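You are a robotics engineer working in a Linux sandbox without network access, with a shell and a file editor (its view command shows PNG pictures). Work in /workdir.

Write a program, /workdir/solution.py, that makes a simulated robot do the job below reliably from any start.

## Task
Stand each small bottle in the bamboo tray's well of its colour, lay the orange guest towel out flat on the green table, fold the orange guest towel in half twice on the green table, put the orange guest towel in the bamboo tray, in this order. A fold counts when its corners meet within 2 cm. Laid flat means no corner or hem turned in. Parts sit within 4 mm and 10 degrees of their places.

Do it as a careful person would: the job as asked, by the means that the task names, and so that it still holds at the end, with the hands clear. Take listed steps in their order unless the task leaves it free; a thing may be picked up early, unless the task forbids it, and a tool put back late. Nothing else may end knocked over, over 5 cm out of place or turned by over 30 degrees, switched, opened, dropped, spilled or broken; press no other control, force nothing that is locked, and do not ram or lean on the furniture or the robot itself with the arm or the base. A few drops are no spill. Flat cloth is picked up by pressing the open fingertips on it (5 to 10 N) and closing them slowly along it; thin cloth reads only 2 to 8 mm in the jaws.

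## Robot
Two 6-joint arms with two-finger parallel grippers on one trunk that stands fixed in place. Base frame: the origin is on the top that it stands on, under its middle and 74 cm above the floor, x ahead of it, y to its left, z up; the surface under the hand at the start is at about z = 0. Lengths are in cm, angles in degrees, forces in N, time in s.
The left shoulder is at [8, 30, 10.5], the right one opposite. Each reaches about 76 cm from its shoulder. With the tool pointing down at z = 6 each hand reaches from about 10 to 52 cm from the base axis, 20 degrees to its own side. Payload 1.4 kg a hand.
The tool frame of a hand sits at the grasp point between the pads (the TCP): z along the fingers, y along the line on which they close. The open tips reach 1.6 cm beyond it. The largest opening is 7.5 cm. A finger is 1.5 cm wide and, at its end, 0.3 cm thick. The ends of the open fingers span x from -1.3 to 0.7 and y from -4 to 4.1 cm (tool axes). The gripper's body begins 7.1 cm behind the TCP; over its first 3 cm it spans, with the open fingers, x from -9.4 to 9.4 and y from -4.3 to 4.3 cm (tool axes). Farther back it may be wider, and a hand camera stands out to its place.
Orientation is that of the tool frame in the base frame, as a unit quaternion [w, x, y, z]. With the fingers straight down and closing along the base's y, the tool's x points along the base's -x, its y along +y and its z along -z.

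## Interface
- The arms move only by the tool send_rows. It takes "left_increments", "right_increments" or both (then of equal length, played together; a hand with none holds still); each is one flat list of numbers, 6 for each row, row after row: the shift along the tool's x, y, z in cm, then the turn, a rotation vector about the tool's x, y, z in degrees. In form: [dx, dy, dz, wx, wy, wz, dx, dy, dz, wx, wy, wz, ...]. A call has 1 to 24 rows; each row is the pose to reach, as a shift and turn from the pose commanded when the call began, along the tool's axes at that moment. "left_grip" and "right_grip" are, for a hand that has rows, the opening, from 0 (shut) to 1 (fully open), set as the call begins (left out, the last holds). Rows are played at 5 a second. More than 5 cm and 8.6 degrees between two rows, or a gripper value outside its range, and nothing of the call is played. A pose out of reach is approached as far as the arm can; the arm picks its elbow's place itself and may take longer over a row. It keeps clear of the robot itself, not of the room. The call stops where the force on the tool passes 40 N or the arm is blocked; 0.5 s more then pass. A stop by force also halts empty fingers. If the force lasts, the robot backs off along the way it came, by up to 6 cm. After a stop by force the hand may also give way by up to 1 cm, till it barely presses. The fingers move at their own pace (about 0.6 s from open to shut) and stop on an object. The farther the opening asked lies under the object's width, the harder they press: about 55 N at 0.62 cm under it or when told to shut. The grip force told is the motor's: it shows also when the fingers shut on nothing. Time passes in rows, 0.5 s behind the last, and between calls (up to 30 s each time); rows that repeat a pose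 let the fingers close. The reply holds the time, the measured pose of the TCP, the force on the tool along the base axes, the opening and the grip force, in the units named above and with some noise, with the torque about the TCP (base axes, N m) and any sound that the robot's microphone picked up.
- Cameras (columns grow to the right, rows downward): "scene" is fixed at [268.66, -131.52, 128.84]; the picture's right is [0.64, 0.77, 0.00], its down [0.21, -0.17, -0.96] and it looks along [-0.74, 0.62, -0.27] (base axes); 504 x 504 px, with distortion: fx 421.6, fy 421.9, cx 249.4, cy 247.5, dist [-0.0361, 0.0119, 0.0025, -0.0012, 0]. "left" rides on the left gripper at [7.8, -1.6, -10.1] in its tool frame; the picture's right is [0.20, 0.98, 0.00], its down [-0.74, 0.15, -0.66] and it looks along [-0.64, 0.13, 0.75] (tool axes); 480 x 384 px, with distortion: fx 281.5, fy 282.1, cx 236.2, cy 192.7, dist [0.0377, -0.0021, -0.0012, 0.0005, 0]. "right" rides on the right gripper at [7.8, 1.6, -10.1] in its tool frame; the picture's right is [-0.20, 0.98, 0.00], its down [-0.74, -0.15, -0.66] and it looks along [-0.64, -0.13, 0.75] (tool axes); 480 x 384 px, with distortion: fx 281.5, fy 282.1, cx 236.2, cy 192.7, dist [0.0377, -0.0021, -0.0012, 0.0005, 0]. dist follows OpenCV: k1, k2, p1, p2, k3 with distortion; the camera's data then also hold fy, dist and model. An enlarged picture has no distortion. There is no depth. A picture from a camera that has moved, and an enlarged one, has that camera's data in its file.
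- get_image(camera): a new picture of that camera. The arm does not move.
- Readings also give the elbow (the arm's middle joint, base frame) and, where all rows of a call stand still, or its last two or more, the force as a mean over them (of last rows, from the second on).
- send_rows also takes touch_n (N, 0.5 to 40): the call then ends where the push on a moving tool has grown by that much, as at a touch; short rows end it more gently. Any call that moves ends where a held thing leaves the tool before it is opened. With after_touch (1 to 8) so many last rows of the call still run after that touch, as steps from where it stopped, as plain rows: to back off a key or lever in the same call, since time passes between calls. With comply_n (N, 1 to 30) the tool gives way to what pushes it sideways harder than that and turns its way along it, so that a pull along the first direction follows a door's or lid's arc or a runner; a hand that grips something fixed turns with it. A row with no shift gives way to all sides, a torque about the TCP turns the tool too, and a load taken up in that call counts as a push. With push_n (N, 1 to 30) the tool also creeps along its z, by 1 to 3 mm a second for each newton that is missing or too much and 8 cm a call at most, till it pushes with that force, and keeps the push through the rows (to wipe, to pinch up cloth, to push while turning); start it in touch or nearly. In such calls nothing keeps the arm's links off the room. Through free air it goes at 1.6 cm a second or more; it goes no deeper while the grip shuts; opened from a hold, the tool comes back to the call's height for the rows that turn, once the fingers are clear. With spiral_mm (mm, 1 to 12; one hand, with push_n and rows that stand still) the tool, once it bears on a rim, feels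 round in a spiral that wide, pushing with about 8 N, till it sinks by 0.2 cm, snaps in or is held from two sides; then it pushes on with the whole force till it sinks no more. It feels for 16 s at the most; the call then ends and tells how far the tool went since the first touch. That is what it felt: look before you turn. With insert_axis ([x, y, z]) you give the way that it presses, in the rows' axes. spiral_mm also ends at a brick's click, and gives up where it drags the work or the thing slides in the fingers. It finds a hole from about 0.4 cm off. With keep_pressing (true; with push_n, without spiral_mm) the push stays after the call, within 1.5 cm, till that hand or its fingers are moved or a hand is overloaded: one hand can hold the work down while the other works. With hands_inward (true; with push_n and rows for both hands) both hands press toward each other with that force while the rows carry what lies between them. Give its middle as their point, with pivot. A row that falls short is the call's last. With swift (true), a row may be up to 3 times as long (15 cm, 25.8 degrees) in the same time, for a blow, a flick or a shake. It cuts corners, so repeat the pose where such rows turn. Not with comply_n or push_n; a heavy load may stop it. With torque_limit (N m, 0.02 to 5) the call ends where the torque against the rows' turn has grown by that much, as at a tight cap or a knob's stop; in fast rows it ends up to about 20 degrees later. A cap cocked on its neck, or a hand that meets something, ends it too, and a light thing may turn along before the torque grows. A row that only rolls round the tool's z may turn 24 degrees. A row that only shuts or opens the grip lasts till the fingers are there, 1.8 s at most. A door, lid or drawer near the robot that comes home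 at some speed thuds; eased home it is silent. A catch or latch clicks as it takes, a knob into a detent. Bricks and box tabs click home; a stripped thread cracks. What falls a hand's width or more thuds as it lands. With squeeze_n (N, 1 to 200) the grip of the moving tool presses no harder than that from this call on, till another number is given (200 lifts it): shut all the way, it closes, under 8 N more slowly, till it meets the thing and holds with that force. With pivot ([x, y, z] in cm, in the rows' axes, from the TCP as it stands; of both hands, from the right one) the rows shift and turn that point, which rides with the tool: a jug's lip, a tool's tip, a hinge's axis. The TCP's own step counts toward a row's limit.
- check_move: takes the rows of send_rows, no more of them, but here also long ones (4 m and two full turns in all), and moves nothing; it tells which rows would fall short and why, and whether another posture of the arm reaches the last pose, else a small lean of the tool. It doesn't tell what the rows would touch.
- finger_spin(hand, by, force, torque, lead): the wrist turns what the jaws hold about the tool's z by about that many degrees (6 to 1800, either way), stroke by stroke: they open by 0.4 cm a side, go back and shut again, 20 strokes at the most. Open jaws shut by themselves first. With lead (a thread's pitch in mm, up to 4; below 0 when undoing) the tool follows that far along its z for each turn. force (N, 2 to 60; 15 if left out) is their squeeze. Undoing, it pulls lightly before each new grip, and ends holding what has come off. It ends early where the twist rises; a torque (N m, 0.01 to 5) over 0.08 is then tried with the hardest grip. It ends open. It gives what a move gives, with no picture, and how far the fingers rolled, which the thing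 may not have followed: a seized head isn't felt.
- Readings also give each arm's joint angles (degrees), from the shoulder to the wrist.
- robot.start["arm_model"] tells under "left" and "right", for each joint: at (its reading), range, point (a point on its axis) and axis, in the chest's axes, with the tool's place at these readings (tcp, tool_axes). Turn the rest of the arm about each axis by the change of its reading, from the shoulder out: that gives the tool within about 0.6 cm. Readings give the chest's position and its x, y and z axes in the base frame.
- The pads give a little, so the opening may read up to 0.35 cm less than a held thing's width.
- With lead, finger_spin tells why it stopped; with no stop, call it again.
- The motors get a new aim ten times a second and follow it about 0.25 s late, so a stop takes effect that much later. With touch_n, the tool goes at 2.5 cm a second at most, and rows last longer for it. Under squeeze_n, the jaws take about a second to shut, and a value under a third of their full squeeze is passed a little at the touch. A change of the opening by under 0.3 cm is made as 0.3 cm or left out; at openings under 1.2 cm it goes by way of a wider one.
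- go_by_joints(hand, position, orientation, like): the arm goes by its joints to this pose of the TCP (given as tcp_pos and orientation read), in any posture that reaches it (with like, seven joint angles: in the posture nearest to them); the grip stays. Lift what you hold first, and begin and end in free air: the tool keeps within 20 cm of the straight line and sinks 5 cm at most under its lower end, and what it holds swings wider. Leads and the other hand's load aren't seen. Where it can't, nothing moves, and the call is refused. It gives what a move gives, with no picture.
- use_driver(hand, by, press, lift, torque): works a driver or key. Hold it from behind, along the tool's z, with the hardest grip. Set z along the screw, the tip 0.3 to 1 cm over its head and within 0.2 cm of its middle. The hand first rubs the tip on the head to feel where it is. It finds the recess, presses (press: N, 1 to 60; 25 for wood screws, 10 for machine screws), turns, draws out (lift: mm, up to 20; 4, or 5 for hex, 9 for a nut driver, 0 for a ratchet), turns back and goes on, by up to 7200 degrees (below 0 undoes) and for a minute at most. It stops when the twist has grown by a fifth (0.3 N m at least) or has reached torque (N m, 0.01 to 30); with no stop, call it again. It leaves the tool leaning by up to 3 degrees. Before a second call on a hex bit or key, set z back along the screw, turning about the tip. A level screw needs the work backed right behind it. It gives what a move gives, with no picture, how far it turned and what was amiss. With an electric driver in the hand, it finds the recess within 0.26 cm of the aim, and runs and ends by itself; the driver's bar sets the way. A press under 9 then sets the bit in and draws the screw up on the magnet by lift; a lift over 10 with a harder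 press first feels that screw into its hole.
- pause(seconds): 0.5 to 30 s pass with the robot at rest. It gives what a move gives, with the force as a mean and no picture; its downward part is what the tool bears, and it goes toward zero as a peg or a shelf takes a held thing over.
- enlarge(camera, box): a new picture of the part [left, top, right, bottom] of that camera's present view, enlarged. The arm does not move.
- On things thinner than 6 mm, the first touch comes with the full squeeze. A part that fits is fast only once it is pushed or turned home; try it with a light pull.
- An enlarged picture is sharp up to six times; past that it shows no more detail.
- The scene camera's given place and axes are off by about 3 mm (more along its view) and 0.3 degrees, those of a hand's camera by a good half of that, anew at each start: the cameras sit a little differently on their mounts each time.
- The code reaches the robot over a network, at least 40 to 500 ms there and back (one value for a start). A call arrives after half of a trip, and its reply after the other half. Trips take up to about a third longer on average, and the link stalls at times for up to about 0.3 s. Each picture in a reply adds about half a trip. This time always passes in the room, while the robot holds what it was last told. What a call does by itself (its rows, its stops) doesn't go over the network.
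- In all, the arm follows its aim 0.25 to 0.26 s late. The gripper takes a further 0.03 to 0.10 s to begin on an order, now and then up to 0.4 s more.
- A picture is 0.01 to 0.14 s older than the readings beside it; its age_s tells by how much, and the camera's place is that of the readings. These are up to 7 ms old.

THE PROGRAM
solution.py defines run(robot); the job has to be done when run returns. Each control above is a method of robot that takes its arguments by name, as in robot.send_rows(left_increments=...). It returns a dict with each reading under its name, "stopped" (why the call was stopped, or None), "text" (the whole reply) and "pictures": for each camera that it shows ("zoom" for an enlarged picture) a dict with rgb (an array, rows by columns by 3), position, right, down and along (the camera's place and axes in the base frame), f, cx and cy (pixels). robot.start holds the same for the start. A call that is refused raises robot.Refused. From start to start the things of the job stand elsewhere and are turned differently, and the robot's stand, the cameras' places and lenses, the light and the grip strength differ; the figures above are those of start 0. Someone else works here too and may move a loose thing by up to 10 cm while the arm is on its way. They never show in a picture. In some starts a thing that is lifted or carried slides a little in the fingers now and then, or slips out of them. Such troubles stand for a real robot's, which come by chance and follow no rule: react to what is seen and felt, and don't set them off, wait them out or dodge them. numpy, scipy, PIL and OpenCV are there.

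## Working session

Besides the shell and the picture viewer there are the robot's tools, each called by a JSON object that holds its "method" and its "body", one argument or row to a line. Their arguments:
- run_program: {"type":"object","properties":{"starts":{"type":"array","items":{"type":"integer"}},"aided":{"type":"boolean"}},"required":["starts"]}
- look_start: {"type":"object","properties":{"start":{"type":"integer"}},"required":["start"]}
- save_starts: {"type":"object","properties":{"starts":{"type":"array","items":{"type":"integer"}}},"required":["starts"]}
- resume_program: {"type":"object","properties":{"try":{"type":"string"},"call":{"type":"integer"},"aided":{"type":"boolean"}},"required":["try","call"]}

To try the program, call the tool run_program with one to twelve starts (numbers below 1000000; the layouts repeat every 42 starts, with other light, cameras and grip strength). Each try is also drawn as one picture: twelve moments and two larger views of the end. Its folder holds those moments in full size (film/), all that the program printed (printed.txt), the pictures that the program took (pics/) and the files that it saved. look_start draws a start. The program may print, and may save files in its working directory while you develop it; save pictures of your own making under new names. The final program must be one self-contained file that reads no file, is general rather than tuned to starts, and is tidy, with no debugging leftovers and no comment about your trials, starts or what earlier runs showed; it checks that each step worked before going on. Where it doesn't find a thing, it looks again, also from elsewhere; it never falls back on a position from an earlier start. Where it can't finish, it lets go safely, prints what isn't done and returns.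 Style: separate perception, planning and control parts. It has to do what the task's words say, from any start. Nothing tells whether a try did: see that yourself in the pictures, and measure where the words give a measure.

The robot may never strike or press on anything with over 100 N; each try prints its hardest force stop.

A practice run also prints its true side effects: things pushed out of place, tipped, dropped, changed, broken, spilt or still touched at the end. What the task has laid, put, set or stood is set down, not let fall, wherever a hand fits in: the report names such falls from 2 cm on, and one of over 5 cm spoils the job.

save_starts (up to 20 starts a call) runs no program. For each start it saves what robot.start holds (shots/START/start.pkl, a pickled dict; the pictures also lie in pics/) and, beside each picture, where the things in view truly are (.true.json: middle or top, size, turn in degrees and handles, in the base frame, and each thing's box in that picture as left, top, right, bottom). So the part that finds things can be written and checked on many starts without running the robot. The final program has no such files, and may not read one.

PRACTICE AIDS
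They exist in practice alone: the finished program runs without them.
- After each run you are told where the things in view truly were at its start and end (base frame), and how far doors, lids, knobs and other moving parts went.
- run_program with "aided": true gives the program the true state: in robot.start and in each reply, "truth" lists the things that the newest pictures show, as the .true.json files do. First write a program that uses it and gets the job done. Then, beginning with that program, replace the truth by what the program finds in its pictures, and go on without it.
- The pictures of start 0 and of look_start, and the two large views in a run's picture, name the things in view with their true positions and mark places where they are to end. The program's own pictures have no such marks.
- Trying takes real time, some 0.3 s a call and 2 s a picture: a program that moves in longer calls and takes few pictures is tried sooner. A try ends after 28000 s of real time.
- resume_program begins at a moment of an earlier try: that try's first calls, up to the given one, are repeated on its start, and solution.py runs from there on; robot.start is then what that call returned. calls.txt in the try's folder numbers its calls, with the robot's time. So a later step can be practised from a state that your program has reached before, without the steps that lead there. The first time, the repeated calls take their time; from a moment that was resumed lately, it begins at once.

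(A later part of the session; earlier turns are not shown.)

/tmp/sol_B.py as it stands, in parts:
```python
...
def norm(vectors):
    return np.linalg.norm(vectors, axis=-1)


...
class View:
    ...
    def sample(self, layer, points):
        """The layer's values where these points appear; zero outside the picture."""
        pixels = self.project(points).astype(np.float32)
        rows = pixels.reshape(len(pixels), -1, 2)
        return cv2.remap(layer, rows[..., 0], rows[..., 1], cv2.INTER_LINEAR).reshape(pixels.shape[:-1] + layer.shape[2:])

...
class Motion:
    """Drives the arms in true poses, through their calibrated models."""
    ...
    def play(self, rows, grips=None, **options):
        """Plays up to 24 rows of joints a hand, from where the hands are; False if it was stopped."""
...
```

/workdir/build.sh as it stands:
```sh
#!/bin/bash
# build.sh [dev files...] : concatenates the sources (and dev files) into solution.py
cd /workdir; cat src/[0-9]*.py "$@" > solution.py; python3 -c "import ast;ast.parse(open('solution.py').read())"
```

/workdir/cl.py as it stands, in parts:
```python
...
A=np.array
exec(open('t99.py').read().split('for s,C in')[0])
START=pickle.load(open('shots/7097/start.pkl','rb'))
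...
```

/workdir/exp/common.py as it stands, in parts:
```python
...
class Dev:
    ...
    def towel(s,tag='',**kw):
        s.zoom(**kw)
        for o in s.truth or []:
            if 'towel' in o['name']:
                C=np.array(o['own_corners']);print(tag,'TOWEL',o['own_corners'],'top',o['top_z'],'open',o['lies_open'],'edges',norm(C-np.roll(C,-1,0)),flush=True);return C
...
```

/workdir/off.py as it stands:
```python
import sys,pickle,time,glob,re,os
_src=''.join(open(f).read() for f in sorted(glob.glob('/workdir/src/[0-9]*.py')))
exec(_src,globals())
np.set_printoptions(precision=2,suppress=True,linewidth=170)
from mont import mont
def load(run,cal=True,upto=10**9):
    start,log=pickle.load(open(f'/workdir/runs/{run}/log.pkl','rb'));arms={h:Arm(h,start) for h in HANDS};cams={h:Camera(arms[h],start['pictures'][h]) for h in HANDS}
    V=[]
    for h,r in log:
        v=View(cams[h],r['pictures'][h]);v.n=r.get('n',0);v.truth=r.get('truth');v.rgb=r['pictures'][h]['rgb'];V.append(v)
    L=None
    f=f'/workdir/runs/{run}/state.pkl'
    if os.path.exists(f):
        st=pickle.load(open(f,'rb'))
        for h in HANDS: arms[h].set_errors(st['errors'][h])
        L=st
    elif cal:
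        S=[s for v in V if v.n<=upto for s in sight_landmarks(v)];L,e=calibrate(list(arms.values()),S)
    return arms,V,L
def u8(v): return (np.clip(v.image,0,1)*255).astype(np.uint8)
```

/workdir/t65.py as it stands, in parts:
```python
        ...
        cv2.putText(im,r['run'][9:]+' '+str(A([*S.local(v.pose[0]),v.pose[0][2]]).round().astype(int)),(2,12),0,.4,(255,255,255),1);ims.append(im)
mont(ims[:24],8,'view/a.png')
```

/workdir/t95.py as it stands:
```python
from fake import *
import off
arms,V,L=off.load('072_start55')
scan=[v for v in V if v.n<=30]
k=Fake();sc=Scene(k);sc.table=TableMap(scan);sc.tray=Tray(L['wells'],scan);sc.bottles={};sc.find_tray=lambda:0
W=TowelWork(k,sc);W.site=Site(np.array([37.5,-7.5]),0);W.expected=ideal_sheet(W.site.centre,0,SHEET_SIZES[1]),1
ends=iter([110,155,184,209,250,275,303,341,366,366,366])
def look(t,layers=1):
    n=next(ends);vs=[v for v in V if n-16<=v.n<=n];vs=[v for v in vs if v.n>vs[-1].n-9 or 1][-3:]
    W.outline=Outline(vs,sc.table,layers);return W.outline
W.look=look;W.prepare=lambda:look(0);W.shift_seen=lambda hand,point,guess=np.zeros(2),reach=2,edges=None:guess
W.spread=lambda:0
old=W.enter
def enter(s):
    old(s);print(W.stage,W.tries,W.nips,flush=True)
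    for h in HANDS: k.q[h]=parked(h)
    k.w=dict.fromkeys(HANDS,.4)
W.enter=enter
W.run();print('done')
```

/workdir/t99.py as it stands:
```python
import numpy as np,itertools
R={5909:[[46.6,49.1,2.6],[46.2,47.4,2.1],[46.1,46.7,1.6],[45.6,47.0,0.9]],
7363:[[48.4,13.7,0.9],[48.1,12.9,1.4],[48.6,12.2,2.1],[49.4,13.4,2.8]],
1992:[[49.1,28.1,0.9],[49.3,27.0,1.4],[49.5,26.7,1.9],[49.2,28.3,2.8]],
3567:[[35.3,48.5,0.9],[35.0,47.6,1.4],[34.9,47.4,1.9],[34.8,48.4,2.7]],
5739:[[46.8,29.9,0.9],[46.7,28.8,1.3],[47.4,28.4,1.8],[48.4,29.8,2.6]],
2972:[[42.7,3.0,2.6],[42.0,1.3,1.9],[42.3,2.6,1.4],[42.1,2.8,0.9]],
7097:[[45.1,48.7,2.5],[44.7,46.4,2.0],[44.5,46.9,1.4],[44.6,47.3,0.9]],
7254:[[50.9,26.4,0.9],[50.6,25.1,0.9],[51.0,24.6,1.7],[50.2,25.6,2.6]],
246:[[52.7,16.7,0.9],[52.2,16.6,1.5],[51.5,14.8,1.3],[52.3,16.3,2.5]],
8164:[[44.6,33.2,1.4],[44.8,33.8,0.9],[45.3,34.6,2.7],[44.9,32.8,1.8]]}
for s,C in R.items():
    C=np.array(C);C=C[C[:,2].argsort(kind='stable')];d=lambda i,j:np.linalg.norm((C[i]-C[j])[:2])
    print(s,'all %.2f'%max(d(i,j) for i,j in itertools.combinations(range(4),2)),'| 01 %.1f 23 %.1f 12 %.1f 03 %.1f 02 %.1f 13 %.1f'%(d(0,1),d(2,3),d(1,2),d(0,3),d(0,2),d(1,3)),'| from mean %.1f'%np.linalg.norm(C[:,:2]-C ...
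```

```bash
cd /workdir; export OMP_NUM_THREADS=1; python3 t95.py 2>&1 | tail -12 | tr '\n' ';'; echo; f=$(grep -l "print('   pic',round(time.time()-t,1),im" runs/*/solution.py | head -1); grep "pic" $(dirname $f)/printed.txt | head -3; cat > exp/guard.py <<'E'


class OutOfTime(Exception):
    """The time allowed for one practice try is used up."""


def run(robot, job=run, play=Motion.play):
    import time
    began = time.time()

    def timed(self, *arguments, **options):
        if time.time() - began > 78.5 * 60 or self.readings["clock"] > 2150:
            raise OutOfTime
        return play(self, *arguments, **options)

    Motion.play = timed
    try:
        job(robot)
    except OutOfTime:
        print("Cut off: the practice time is used up. Not done: the towel.")
E
./build.sh exp/guard.py; python3 -c "
import solution,pickle
class R:
    start=pickle.load(open('shots/7097/start.pkl','rb'));Refused=KeyError
    def send_rows(s,**k): return dict(s.start,clock=9999,stopped=None)
    def get_image(s,camera): return s.start
solution.run(R())
import random
r=random.Random(1452);L=r.sample(range(42),10);print([l+42*r.randrange(201,400) for l in L],L)"
```

```text
1 0 0;2 0 0;2 1 0;3 0 0;3 1 1;3 2 2;4 0 0;4 1 1;done;
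    t=time.time();im=robot.get_image(camera=h);print('   pic',round(time.time()-t,1),im['clock']);log.append((h,q,r,im))
Cut off: the practice time is used up. Not done: the towel.
[12785, 14370, 14963, 11003, 12214, 9403, 8720, 14758, 9062, 10476] [17, 6, 11, 41, 34, 37, 26, 16, 32, 18]
```

```bash
cd /workdir; sed -i 's/> 2150/> 2060/' exp/guard.py; ./build.sh exp/guard.py; tail -22 solution.py | grep -n 2060; pgrep -af "python3 t"
```

```text
14:        if time.time() - began > 78.5 * 60 or self.readings["clock"] > 2060:
```

{"method": "run_program", "body": {
  "starts": [12785,14370,14963,11003,12214,9403,8720,14758,9062,10476],
  "aided": false
}}

```text
start 12785: the program ran to its end; ended at 1502 s after 678 calls; force stops 0; side effects: none; picture: runs/076_start12785/film.png
truly, at the start (base frame, cm): bamboo tray middle [39.7, 30.5, 1.3], turned 91.0 degrees; small hand cream bottle middle [39.3, -33.1, 4.3], turned 93.0 degrees; small bath foam bottle middle [48.9, -38.8, 4.3], turned 93.0 degrees; small shower gel bottle middle [45.5, -32.8, 4.3], turned 93.0 degrees; small sun lotion bottle middle [36.5, -39.5, 4.3], turned 93.0 degrees; small pillow mist bottle middle [42.7, -39.1, 4.3], turned 93.0 degrees; orange guest towel middle [40.5, -2.4, 2.0], its own corners [[37.7, -11.3, 0.3], [45.3, 0.7, 0.3], [49.2, 5.9, 2.8], [32.4, -10.0, 0.3]], 27% lying open; green table top [28.0, 0.0, 0.0], turned 90.0 degrees; bamboo tray top [42.4, 30.6, 0.6], turned 91.0 degrees; small grey tray middle [42.6, -36.0, 0.7], turned 93.0 degrees
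truly, at the end (base frame, cm): bamboo tray middle [39.7, 30.5, 1.3], turned 91.0 degrees; small hand cream bottle middle [26.0, 22.1, 4.5], turned 169.0 degrees; small bath foam bottle middle [25.9, 26.2, 4.5], turned 179.0 degrees; small shower gel bottle middle [25.8, 30.4, 4.5], turned 114.0 degrees; small sun lotion bottle middle [25.8, 34.5, 4.5], turned -149.0 degrees; small pillow mist bottle middle [25.8, 38.6, 4.5], turned -133.0 degrees; orange guest towel middle [43.3, 30.4, 1.8], its own corners [[53.5, 23.3, 1.4], [53.8, 24.0, 0.9], [53.5, 25.0, 2.7], [53.0, 24.3, 2.0]], 26% lying open; green table top [28.0, 0.0, 0.0], turned 90.0 degrees; bamboo tray top [42.4, 30.6, 0.6], turned 91.0 degrees; small grey tray middle [42.5, -36.0, 0.7], turned 93.0 degrees
The bottles stand in their wells and the folded towel lies in the tray, its corners about 1.9 cm apart.
Done.

start 14370: the program ran to its end; ended at 1785 s after 819 calls; force stops 0; side effects: none; picture: runs/076_start14370/film.png
truly, at the start (base frame, cm): bamboo tray middle [36.8, 32.6, 1.3], turned 80.0 degrees; small hand cream bottle middle [38.3, -31.6, 4.3], turned 111.0 degrees; small bath foam bottle middle [49.3, -34.0, 4.3], turned 111.0 degrees; small shower gel bottle middle [44.1, -29.4, 4.3], turned 111.0 degrees; small sun lotion bottle middle [37.7, -38.5, 4.3], turned 111.0 degrees; small pillow mist bottle middle [43.5, -36.3, 4.3], turned 111.0 degrees; orange guest towel middle [40.5, -7.4, 2.0], its own corners [[37.7, -16.3, 0.3], [45.3, -4.3, 0.3], [49.2, 0.9, 2.8], [32.4, -15.0, 0.3]], 27% lying open; green table top [28.0, -5.0, 0.0], turned 90.0 degrees; bamboo tray top [39.5, 32.1, 0.6], turned 80.0 degrees; small grey tray middle [42.3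, -33.4, 0.7], turned 111.0 degrees; sugar lumps carton middle [25.4, 33.9, -25.0], turned 90.0 degrees
truly, at the end (base frame, cm): bamboo tray middle [36.8, 32.6, 1.3], turned 80.0 degrees; small hand cream bottle middle [21.9, 27.0, 4.5], turned -174.0 degrees; small bath foam bottle middle [22.7, 31.0, 4.5], turned -174.0 degrees; small shower gel bottle middle [23.4, 35.1, 4.5], turned -144.0 degrees; small sun lotion bottle middle [24.1, 39.1, 4.5], turned -153.0 degrees; small pillow mist bottle middle [24.7, 43.2, 4.5], turned -79.0 degrees; orange guest towel middle [41.3, 32.9, 1.9], its own corners [[50.7, 26.0, 0.9], [51.1, 25.8, 1.4], [51.0, 24.5, 2.4], [50.6, 25.9, 2.9]], 27% lying open; green table top [28.0, -5.0, 0.0], turned 90.0 degrees; bamboo tray top [39.5, 32.2, 0.6], turned 80.0 degrees; small grey tray middle [42.3, -33.4, 0.7], turned 111.0 degrees; sugar lumps carton middle [25.4, 33.9, -25.0], turned 90.0 degrees
Trying again: the yellow bottle has slid too far in the jaws.
The bottles stand in their wells and the folded towel lies in the tray, its corners about 1.3 cm apart.
Done.

start 14963: the program ran to its end; ended at 1725 s after 794 calls; force stops 0; side effects: none; picture: runs/076_start14963/film.png
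truly, at the start (base frame, cm): bamboo tray middle [36.1, 43.5, 1.3], turned 108.0 degrees; small hand cream bottle middle [36.2, -17.5, 4.3], turned 120.0 degrees; small bath foam bottle middle [47.3, -18.2, 4.3], turned 120.0 degrees; small shower gel bottle middle [41.5, -14.4, 4.3], turned 120.0 degrees; small sun lotion bottle middle [36.6, -24.4, 4.3], turned 120.0 degrees; small pillow mist bottle middle [41.9, -21.3, 4.3], turned 120.0 degrees; orange guest towel middle [40.5, 12.6, 2.0], its own corners [[37.7, 3.7, 0.3], [45.3, 15.7, 0.3], [49.2, 20.9, 2.8], [32.4, 5.0, 0.3]], 27% lying open; bamboo tray top [38.7, 44.3, 0.6], turned 108.0 degrees; small grey tray middle [40.4, -18.6, 0.7], turned 120.0 degrees; apricot jam pot middle [25.4, 38.1, -28.2], turned 90.0 degrees; rosehip tea tin middle [25.4, 46.0, -26.6], turned 90.0 degrees
truly, at the end (base frame, cm): bamboo tray middle [36.1, 43.5, 1.3], turned 108.0 degrees; small hand cream bottle middle [25.6, 31.5, 4.5], turned -179.0 degrees; small bath foam bottle middle [24.3, 35.5, 4.5], turned 180.0 degrees; small shower gel bottle middle [23.1, 39.4, 4.5], turned -140.0 degrees; small sun lotion bottle middle [21.8, 43.3, 4.5], turned -150.0 degrees; small pillow mist bottle middle [20.5, 47.2, 4.5], turned -100.0 degrees; orange guest towel middle [40.6, 45.4, 1.8], its own corners [[52.5, 43.4, 1.4], [51.9, 43.7, 0.9], [52.3, 44.6, 2.8], [52.9, 43.4, 1.8]], 27% lying open; green table top [28.0, 15.0, 0.0], turned 90.0 degrees; bamboo tray top [38.7, 44.4, 0.6], turned 108.0 degrees; small grey tray middle [40.4, -18.6, 0.7], turned 120.0 degrees
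Trying again: the pinch did not take the towel.
Trying again: the pinch did not take the towel.
The bottles stand in their wells and the folded towel lies in the tray, its corners about 1.4 cm apart.
Done.

start 11003: the program ran to its end; ended at 1400 s after 772 calls; force stops 0; side effects: none; picture: runs/076_start11003/film.png
truly, at the start (base frame, cm): bamboo tray middle [29.5, 50.2, 1.3], turned 108.0 degrees; small hand cream bottle middle [35.7, -18.1, 4.3], turned 104.0 degrees; small bath foam bottle middle [46.2, -22.0, 4.3], turned 104.0 degrees; small shower gel bottle middle [41.8, -16.7, 4.3], turned 104.0 degrees; small sun lotion bottle middle [34.2, -24.9, 4.3], turned 104.0 degrees; small pillow mist bottle middle [40.2, -23.4, 4.3], turned 104.0 degrees; orange guest towel middle [40.5, 12.6, 2.0], its own corners [[37.7, 3.7, 0.3], [45.3, 15.7, 0.3], [49.2, 20.9, 2.8], [32.4, 5.0, 0.3]], 27% lying open; green table top [28.0, 15.0, 0.0], turned 90.0 degrees; bamboo tray top [32.1, 51.0, 0.6], turned 108.0 degrees; small grey tray middle [39.5, -20.4, 0.7], turned 104.0 degrees
truly, at the end (base frame, cm): bamboo tray middle [29.6, 50.2, 1.3], turned 108.0 degrees; small hand cream bottle middle [19.0, 38.1, 4.5], turned 174.0 degrees; small bath foam bottle middle [17.8, 42.1, 4.5], turned -172.0 degrees; small shower gel bottle middle [16.5, 46.0, 4.5], turned 149.0 degrees; small sun lotion bottle middle [15.2, 49.8, 4.5], turned -131.0 degrees; small pillow mist bottle middle [13.9, 53.8, 4.5], turned -83.0 degrees; orange guest towel middle [33.8, 51.5, 1.8], its own corners [[45.4, 50.7, 3.1], [46.2, 49.0, 2.0], [45.9, 49.2, 1.4], [45.1, 49.5, 0.9]], 27% lying open; green table top [28.0, 15.0, 0.0], turned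 90.0 degrees; bamboo tray top [32.1, 51.0, 0.6], turned 108.0 degrees; small grey tray middle [39.5, -20.4, 0.7], turned 104.0 degrees
The bottles stand in their wells and the folded towel lies in the tray, its corners about 1.8 cm apart.
Done.

start 12214: the program ran to its end; ended at 1181 s after 658 calls; force stops 0; side effects: none; picture: runs/076_start12214/film.png
truly, at the start (base frame, cm): bamboo tray middle [32.2, 39.7, 1.3], turned 89.0 degrees; small hand cream bottle middle [44.5, -14.7, 4.3], turned 58.0 degrees; small bath foam bottle middle [49.0, -24.9, 4.3], turned 58.0 degrees; small shower gel bottle middle [49.7, -18.0, 4.3], turned 58.0 degrees; small sun lotion bottle middle [38.5, -18.3, 4.3], turned 58.0 degrees; small pillow mist bottle middle [43.8, -21.6, 4.3], turned 58.0 degrees; orange guest towel middle [40.5, 12.6, 2.0], its own corners [[37.7, 3.7, 0.3], [45.3, 15.7, 0.3], [49.2, 20.9, 2.8], [32.4, 5.0, 0.3]], 27% lying open; green table top [28.0, 15.0, 0.0], turned 90.0 degrees; bamboo tray top [34.9, 39.7, 0.6], turned 89.0 degrees; small grey tray middle [45.4, -19.0, 0.7], turned 58.0 degrees
truly, at the end (base frame, cm): bamboo tray middle [32.2, 39.5, 1.3], turned 90.0 degrees; small hand cream bottle middle [18.2, 31.5, 4.5], turned 97.0 degrees; small bath foam bottle middle [18.2, 35.6, 4.5], turned 116.0 degrees; small shower gel bottle middle [18.3, 39.8, 4.5], turned 97.0 degrees; small sun lotion bottle middle [18.4, 43.8, 4.5], turned 87.0 degrees; small pillow mist bottle middle [18.4, 47.9, 4.5], turned -117.0 degrees; orange guest towel middle [35.9, 39.4, 1.8], its own corners [[45.8, 33.1, 0.9], [45.7, 32.4, 1.4], [46.7, 32.6, 1.9], [46.9, 33.9, 2.6]], 27% lying open; green table top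 [28.0, 15.0, 0.0], turned 90.0 degrees; bamboo tray top [34.9, 39.5, 0.6], turned 90.0 degrees; small grey tray middle [45.4, -19.0, 0.7], turned 58.0 degrees
Trying again: the green bottle has slid too far in the jaws.
The bottles stand in their wells and the folded towel lies in the tray, its corners about 1.5 cm apart.
Done.

start 9403: the program ran to its end; ended at 1930 s after 1049 calls; force stops 0; side effects: none; picture: runs/076_start9403/film.png
truly, at the start (base frame, cm): bamboo tray middle [32.2, 56.0, 1.3], turned 96.0 degrees; small bath foam bottle middle [45.4, -19.6, 4.3], turned 98.0 degrees; small shower gel bottle middle [41.5, -13.9, 4.3], turned 98.0 degrees; small pillow mist bottle middle [39.3, -20.4, 4.3], turned 98.0 degrees; orange guest towel middle [40.5, 12.6, 2.0], its own corners [[37.7, 3.7, 0.3], [45.3, 15.7, 0.3], [49.2, 20.9, 2.8], [32.4, 5.0, 0.3]], 27% lying open; green table top [28.0, 15.0, 0.0], turned 90.0 degrees; bamboo tray top [34.9, 56.2, 0.6], turned 96.0 degrees; small grey tray middle [38.9, -17.4, 0.7], turned 98.0 degrees
truly, at the end (base frame, cm): bamboo tray middle [32.2, 56.0, 1.3], turned 96.0 degrees; small hand cream bottle middle [19.4, 46.4, 4.5], turned 143.0 degrees; small bath foam bottle middle [19.0, 50.4, 4.5], turned 158.0 degrees; small shower gel bottle middle [18.5, 54.6, 4.5], turned 118.0 degrees; small sun lotion bottle middle [18.1, 58.6, 4.5], turned -156.0 degrees; small pillow mist bottle middle [17.5, 62.7, 4.5], turned -81.0 degrees; orange guest towel middle [36.6, 56.5, 1.8], its own corners [[47.9, 51.8, 2.1], [45.7, 52.6, 2.7], [47.9, 51.9, 0.9], [48.5, 51.3, 1.5]], 26% lying open; green table top [28.0, 15.0, 0.0], turned 90.0 degrees; bamboo tray top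 [34.9, 56.3, 0.6], turned 96.0 degrees; small grey tray middle [38.9, -17.4, 0.7], turned 98.0 degrees
Trying again: something is in the way of the towel.
Trying again: the right arm was stopped on its way.
Trying again: there is no way to lay the towel down.
Trying again: the right arm was stopped on its way.
Trying again: the pinch did not take the towel.
The bottles stand in their wells and the folded towel lies in the tray, its corners about 1.6 cm apart.
Done.

start 8720: the program ran to its end; ended at 1305 s after 600 calls; force stops 0; side effects: none; picture: runs/076_start8720/film.png
truly, at the start (base frame, cm): bamboo tray middle [36.6, 25.8, 1.3], turned 94.0 degrees; small hand cream bottle middle [32.5, -37.8, 4.3], turned 89.0 degrees; small bath foam bottle middle [41.7, -44.1, 4.3], turned 89.0 degrees; small shower gel bottle middle [38.7, -37.8, 4.3], turned 89.0 degrees; small sun lotion bottle middle [29.3, -43.9, 4.3], turned 89.0 degrees; small pillow mist bottle middle [35.5, -44.0, 4.3], turned 89.0 degrees; orange guest towel middle [35.5, -12.4, 2.0], its own corners [[32.7, -21.3, 0.3], [40.3, -9.3, 0.3], [44.2, -4.1, 2.8], [27.4, -20.0, 0.3]], 27% lying open; green table top [23.0, -10.0, 0.0], turned 90.0 degrees; bamboo tray top [39.3, 26.0, 0.6], turned 94.0 degrees; small grey tray middle [35.5, -40.9, 0.7], turned 89.0 degrees
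truly, at the end (base frame, cm): bamboo tray middle [36.6, 25.8, 1.3], turned 94.0 degrees; small hand cream bottle middle [23.3, 16.7, 4.5], turned 174.0 degrees; small bath foam bottle middle [23.1, 20.8, 4.5], turned -176.0 degrees; small shower gel bottle middle [22.7, 25.0, 4.5], turned 118.0 degrees; small sun lotion bottle middle [22.6, 29.0, 4.5], turned -160.0 degrees; small pillow mist bottle middle [22.3, 33.0, 4.5], turned -151.0 degrees; orange guest towel middle [39.8, 26.4, 1.8], its own corners [[49.8, 20.1, 0.9], [49.7, 18.8, 1.5], [49.7, 18.3, 2.0], [49.1, 19.6, 2.7]], 26% lying open; green table top [23.0, -10.0, 0.0], turned 90.0 degrees; bamboo tray top [39.3, 26.0, 0.6], turned 94.0 degrees; small grey tray middle [35.5, -40.9, 0.7], turned 89.0 degrees
The bottles stand in their wells and the folded towel lies in the tray, its corners about 1.3 cm apart.
Done.

start 14758: the program ran to its end; ended at 1889 s after 886 calls; force stops 0; side effects: none; picture: runs/076_start14758/film.png
truly, at the start (base frame, cm): bamboo tray middle [31.3, 42.9, 1.3], turned 76.0 degrees; small hand cream bottle middle [36.0, -14.3, 4.3], turned 61.0 degrees; small bath foam bottle middle [41.1, -24.3, 4.3], turned 61.0 degrees; small shower gel bottle middle [41.4, -17.3, 4.3], turned 61.0 degrees; small sun lotion bottle middle [30.3, -18.2, 4.3], turned 61.0 degrees; small pillow mist bottle middle [35.7, -21.2, 4.3], turned 61.0 degrees; orange guest towel middle [40.5, 12.6, 2.0], its own corners [[37.7, 3.7, 0.3], [45.3, 15.7, 0.3], [49.2, 20.9, 2.8], [32.4, 5.0, 0.3]], 27% lying open; green table top [28.0, 15.0, 0.0], turned 90.0 degrees; bamboo tray top [33.9, 42.2, 0.6], turned 76.0 degrees; small grey tray middle [37.2, -18.5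, 0.7], turned 61.0 degrees
truly, at the end (base frame, cm): bamboo tray middle [31.3, 42.8, 1.3], turned 77.0 degrees; small hand cream bottle middle [16.1, 38.1, 4.5], turned -124.0 degrees; small bath foam bottle middle [17.1, 42.1, 4.5], turned 116.0 degrees; small shower gel bottle middle [18.0, 46.0, 4.5], turned 106.0 degrees; small sun lotion bottle middle [18.9, 50.0, 4.5], turned 87.0 degrees; small pillow mist bottle middle [19.9, 54.1, 4.5], turned -99.0 degrees; orange guest towel middle [34.7, 41.0, 1.7], its own corners [[43.0, 32.5, 0.9], [43.3, 31.8, 1.4], [43.3, 31.5, 2.0], [42.6, 33.0, 2.8]], 27% lying open; green table top [28.0, 15.0, 0.0], turned 90.0 degrees; bamboo tray top [34.0, 42.2, 0.6], turned 77.0 degrees; small grey tray middle [37.2, -18.5, 0.7], turned 61.0 degrees
The bottles stand in their wells and the folded towel lies in the tray, its corners about 1.3 cm apart.
Done.

start 9062: the program ran to its end; ended at 2061 s after 1078 calls; force stops 2, the hardest at 44 N; side effects: guest towel is still touched; picture: runs/076_start9062/film.png
truly, at the start (base frame, cm): bamboo tray middle [28.9, 11.1, 1.3], turned 83.0 degrees; small hand cream bottle middle [41.3, -43.8, 4.3], turned 66.0 degrees; small bath foam bottle middle [47.2, -53.2, 4.3], turned 66.0 degrees; small shower gel bottle middle [46.9, -46.3, 4.3], turned 66.0 degrees; small sun lotion bottle middle [35.9, -48.1, 4.3], turned 66.0 degrees; small pillow mist bottle middle [41.5, -50.7, 4.3], turned 66.0 degrees; orange guest towel middle [40.5, -17.4, 2.0], its own corners [[37.7, -26.3, 0.3], [45.3, -14.3, 0.3], [49.2, -9.1, 2.8], [32.4, -25.0, 0.3]], 27% lying open; green table top [28.0, -15.0, 0.0], turned 90.0 degrees; bamboo tray top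 [31.6, 10.7, 0.6], turned 83.0 degrees; small grey tray middle [42.8, -47.9, 0.7], turned 66.0 degrees
truly, at the end (base frame, cm): bamboo tray middle [28.8, 11.1, 1.3], turned 83.0 degrees; small hand cream bottle middle [14.0, 4.8, 4.5], turned 150.0 degrees; small pillow mist bottle middle [16.1, 21.0, 4.5], turned -169.0 degrees; orange guest towel middle [48.0, -15.9, 32.9], its own corners [[53.3, -9.5, 35.1], [51.2, -29.9, 36.4], [54.4, -34.6, 29.3], [42.1, -7.1, 15.5]], 18% lying open; bamboo tray top [31.5, 10.7, 0.6], turned 83.0 degrees
Trying again: the left arm was stopped on its way.
Trying again: a hand with the towel was stopped on its way.
Trying again: a hand with the towel was stopped on its way.
Trying again: the pinch did not take the towel.
Cut off: the practice time is used up. Not done: the towel.

start 10476: the program ran to its end; ended at 1122 s after 607 calls; force stops 0; side effects: none; picture: runs/076_start10476/film.png
truly, at the start (base frame, cm): bamboo tray middle [35.7, 32.1, 1.3], turned 103.0 degrees; small hand cream bottle middle [38.5, -33.3, 4.3], turned 115.0 degrees; small bath foam bottle middle [49.6, -34.9, 4.3], turned 115.0 degrees; small shower gel bottle middle [44.1, -30.6, 4.3], turned 115.0 degrees; small sun lotion bottle middle [38.3, -40.2, 4.3], turned 115.0 degrees; small pillow mist bottle middle [43.9, -37.6, 4.3], turned 115.0 degrees; orange guest towel middle [40.5, -7.4, 2.0], its own corners [[37.7, -16.3, 0.3], [45.3, -4.3, 0.3], [49.2, 0.9, 2.8], [32.4, -15.0, 0.3]], 27% lying open; green table top [28.0, -5.0, 0.0], turned 90.0 degrees; bamboo tray top [38.3, 32.7, 0.6], turned 103.0 degrees; small grey tray middle [42.6, -34.7, 0.7], turned 115.0 degrees
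truly, at the end (base frame, cm): bamboo tray middle [35.7, 32.1, 1.3], turned 103.0 degrees; small hand cream bottle middle [24.0, 21.1, 4.5], turned -165.0 degrees; small bath foam bottle middle [23.1, 25.1, 4.5], turned -155.0 degrees; small shower gel bottle middle [22.3, 29.2, 4.5], turned -125.0 degrees; small sun lotion bottle middle [21.4, 33.1, 4.5], turned -129.0 degrees; small pillow mist bottle middle [20.4, 37.1, 4.5], turned -60.0 degrees; orange guest towel middle [39.0, 33.3, 1.8], its own corners [[49.9, 28.9, 0.9], [50.3, 27.7, 1.4], [50.2, 27.6, 2.0], [49.2, 28.6, 2.8]], 26% lying open; green table top [28.0, -5.0, 0.0], turned 90.0 degrees; bamboo tray top [38.3, 32.7, 0.6], turned 103.0 degrees; small grey tray middle [42.6, -34.7, 0.7], turned 115.0 degrees
truly, parts that move: remote battery cover turns from 0 (shut) to 130 (open) degrees: 0 at the start, 0 to 0 on the way, 0 at the end
The bottles stand in their wells and the folded towel lies in the tray, its corners about 1.1 cm apart.
Done.
```

```bash
cd /workdir; export OMP_NUM_THREADS=1; ./build.sh; cmp solution.py /tmp/sol_B.py && echo "final = tested file without the cut-off"; cat > t104.py <<'E'
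import numpy as np,itertools
R2={12785:[[53.5,23.3,1.4],[53.8,24.0,0.9],[53.5,25.0,2.7],[53.0,24.3,2.0]],
14370:[[50.7,26.0,0.9],[51.1,25.8,1.4],[51.0,24.5,2.4],[50.6,25.9,2.9]],
14963:[[52.5,43.4,1.4],[51.9,43.7,0.9],[52.3,44.6,2.8],[52.9,43.4,1.8]],
11003:[[45.4,50.7,3.1],[46.2,49.0,2.0],[45.9,49.2,1.4],[45.1,49.5,0.9]],
12214:[[45.8,33.1,0.9],[45.7,32.4,1.4],[46.7,32.6,1.9],[46.9,33.9,2.6]],
9403:[[47.9,51.8,2.1],[45.7,52.6,2.7],[47.9,51.9,0.9],[48.5,51.3,1.5]],
8720:[[49.8,20.1,0.9],[49.7,18.8,1.5],[49.7,18.3,2.0],[49.1,19.6,2.7]],
14758:[[43.0,32.5,0.9],[43.3,31.8,1.4],[43.3,31.5,2.0],[42.6,33.0,2.8]],
10476:[[49.9,28.9,0.9],[50.3,27.7,1.4],[50.2,27.6,2.0],[49.2,28.6,2.8]]}
for s,C in R2.items():
    C=np.array(C);print(s,'%.2f'%np.linalg.norm(C[:,None,:2]-C[:,:2],axis=-1).max())
E
python3 t104.py; cat > t105.py <<'E'
from cl import *
ims=[]
exec(open('t104.py').read().split('for s,C in')[0])
for s in R2:
    d=f'runs/076_start{s}/pics';F=sorted([f for f in glob.glob(d+'/*.png') if 'scene' not in f],key=lambda f:int(os.path.basename(f).split('_')[0]))
    col=[cv2.resize(cv2.imread(f),(240,192)) for f in (F[-5],F[-2])];cv2.putText(col[0],str(s),(3,14),0,.5,(255,255,255),2);ims.append(np.vstack(col))
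ims.append(ims[0]*0);cv2.imwrite('view/a.png',np.vstack([np.hstack(ims[:5]),np.hstack(ims[5:])]))
E
python3 t105.py
```

```text
final = tested file without the cut-off
12785 1.70
14370 1.53
14963 1.34
11003 1.88
12214 1.92
9403 3.09
8720 1.80
14758 1.66
10476 1.42
```

View /workdir/view/a.png

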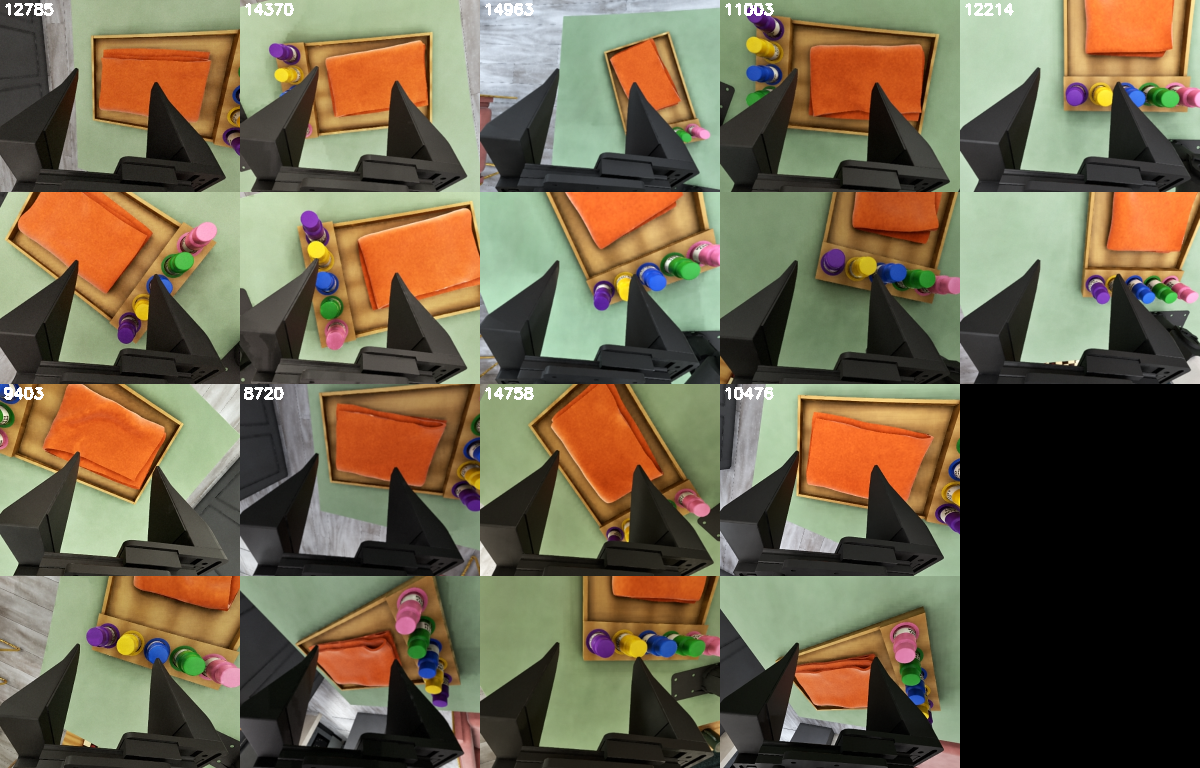

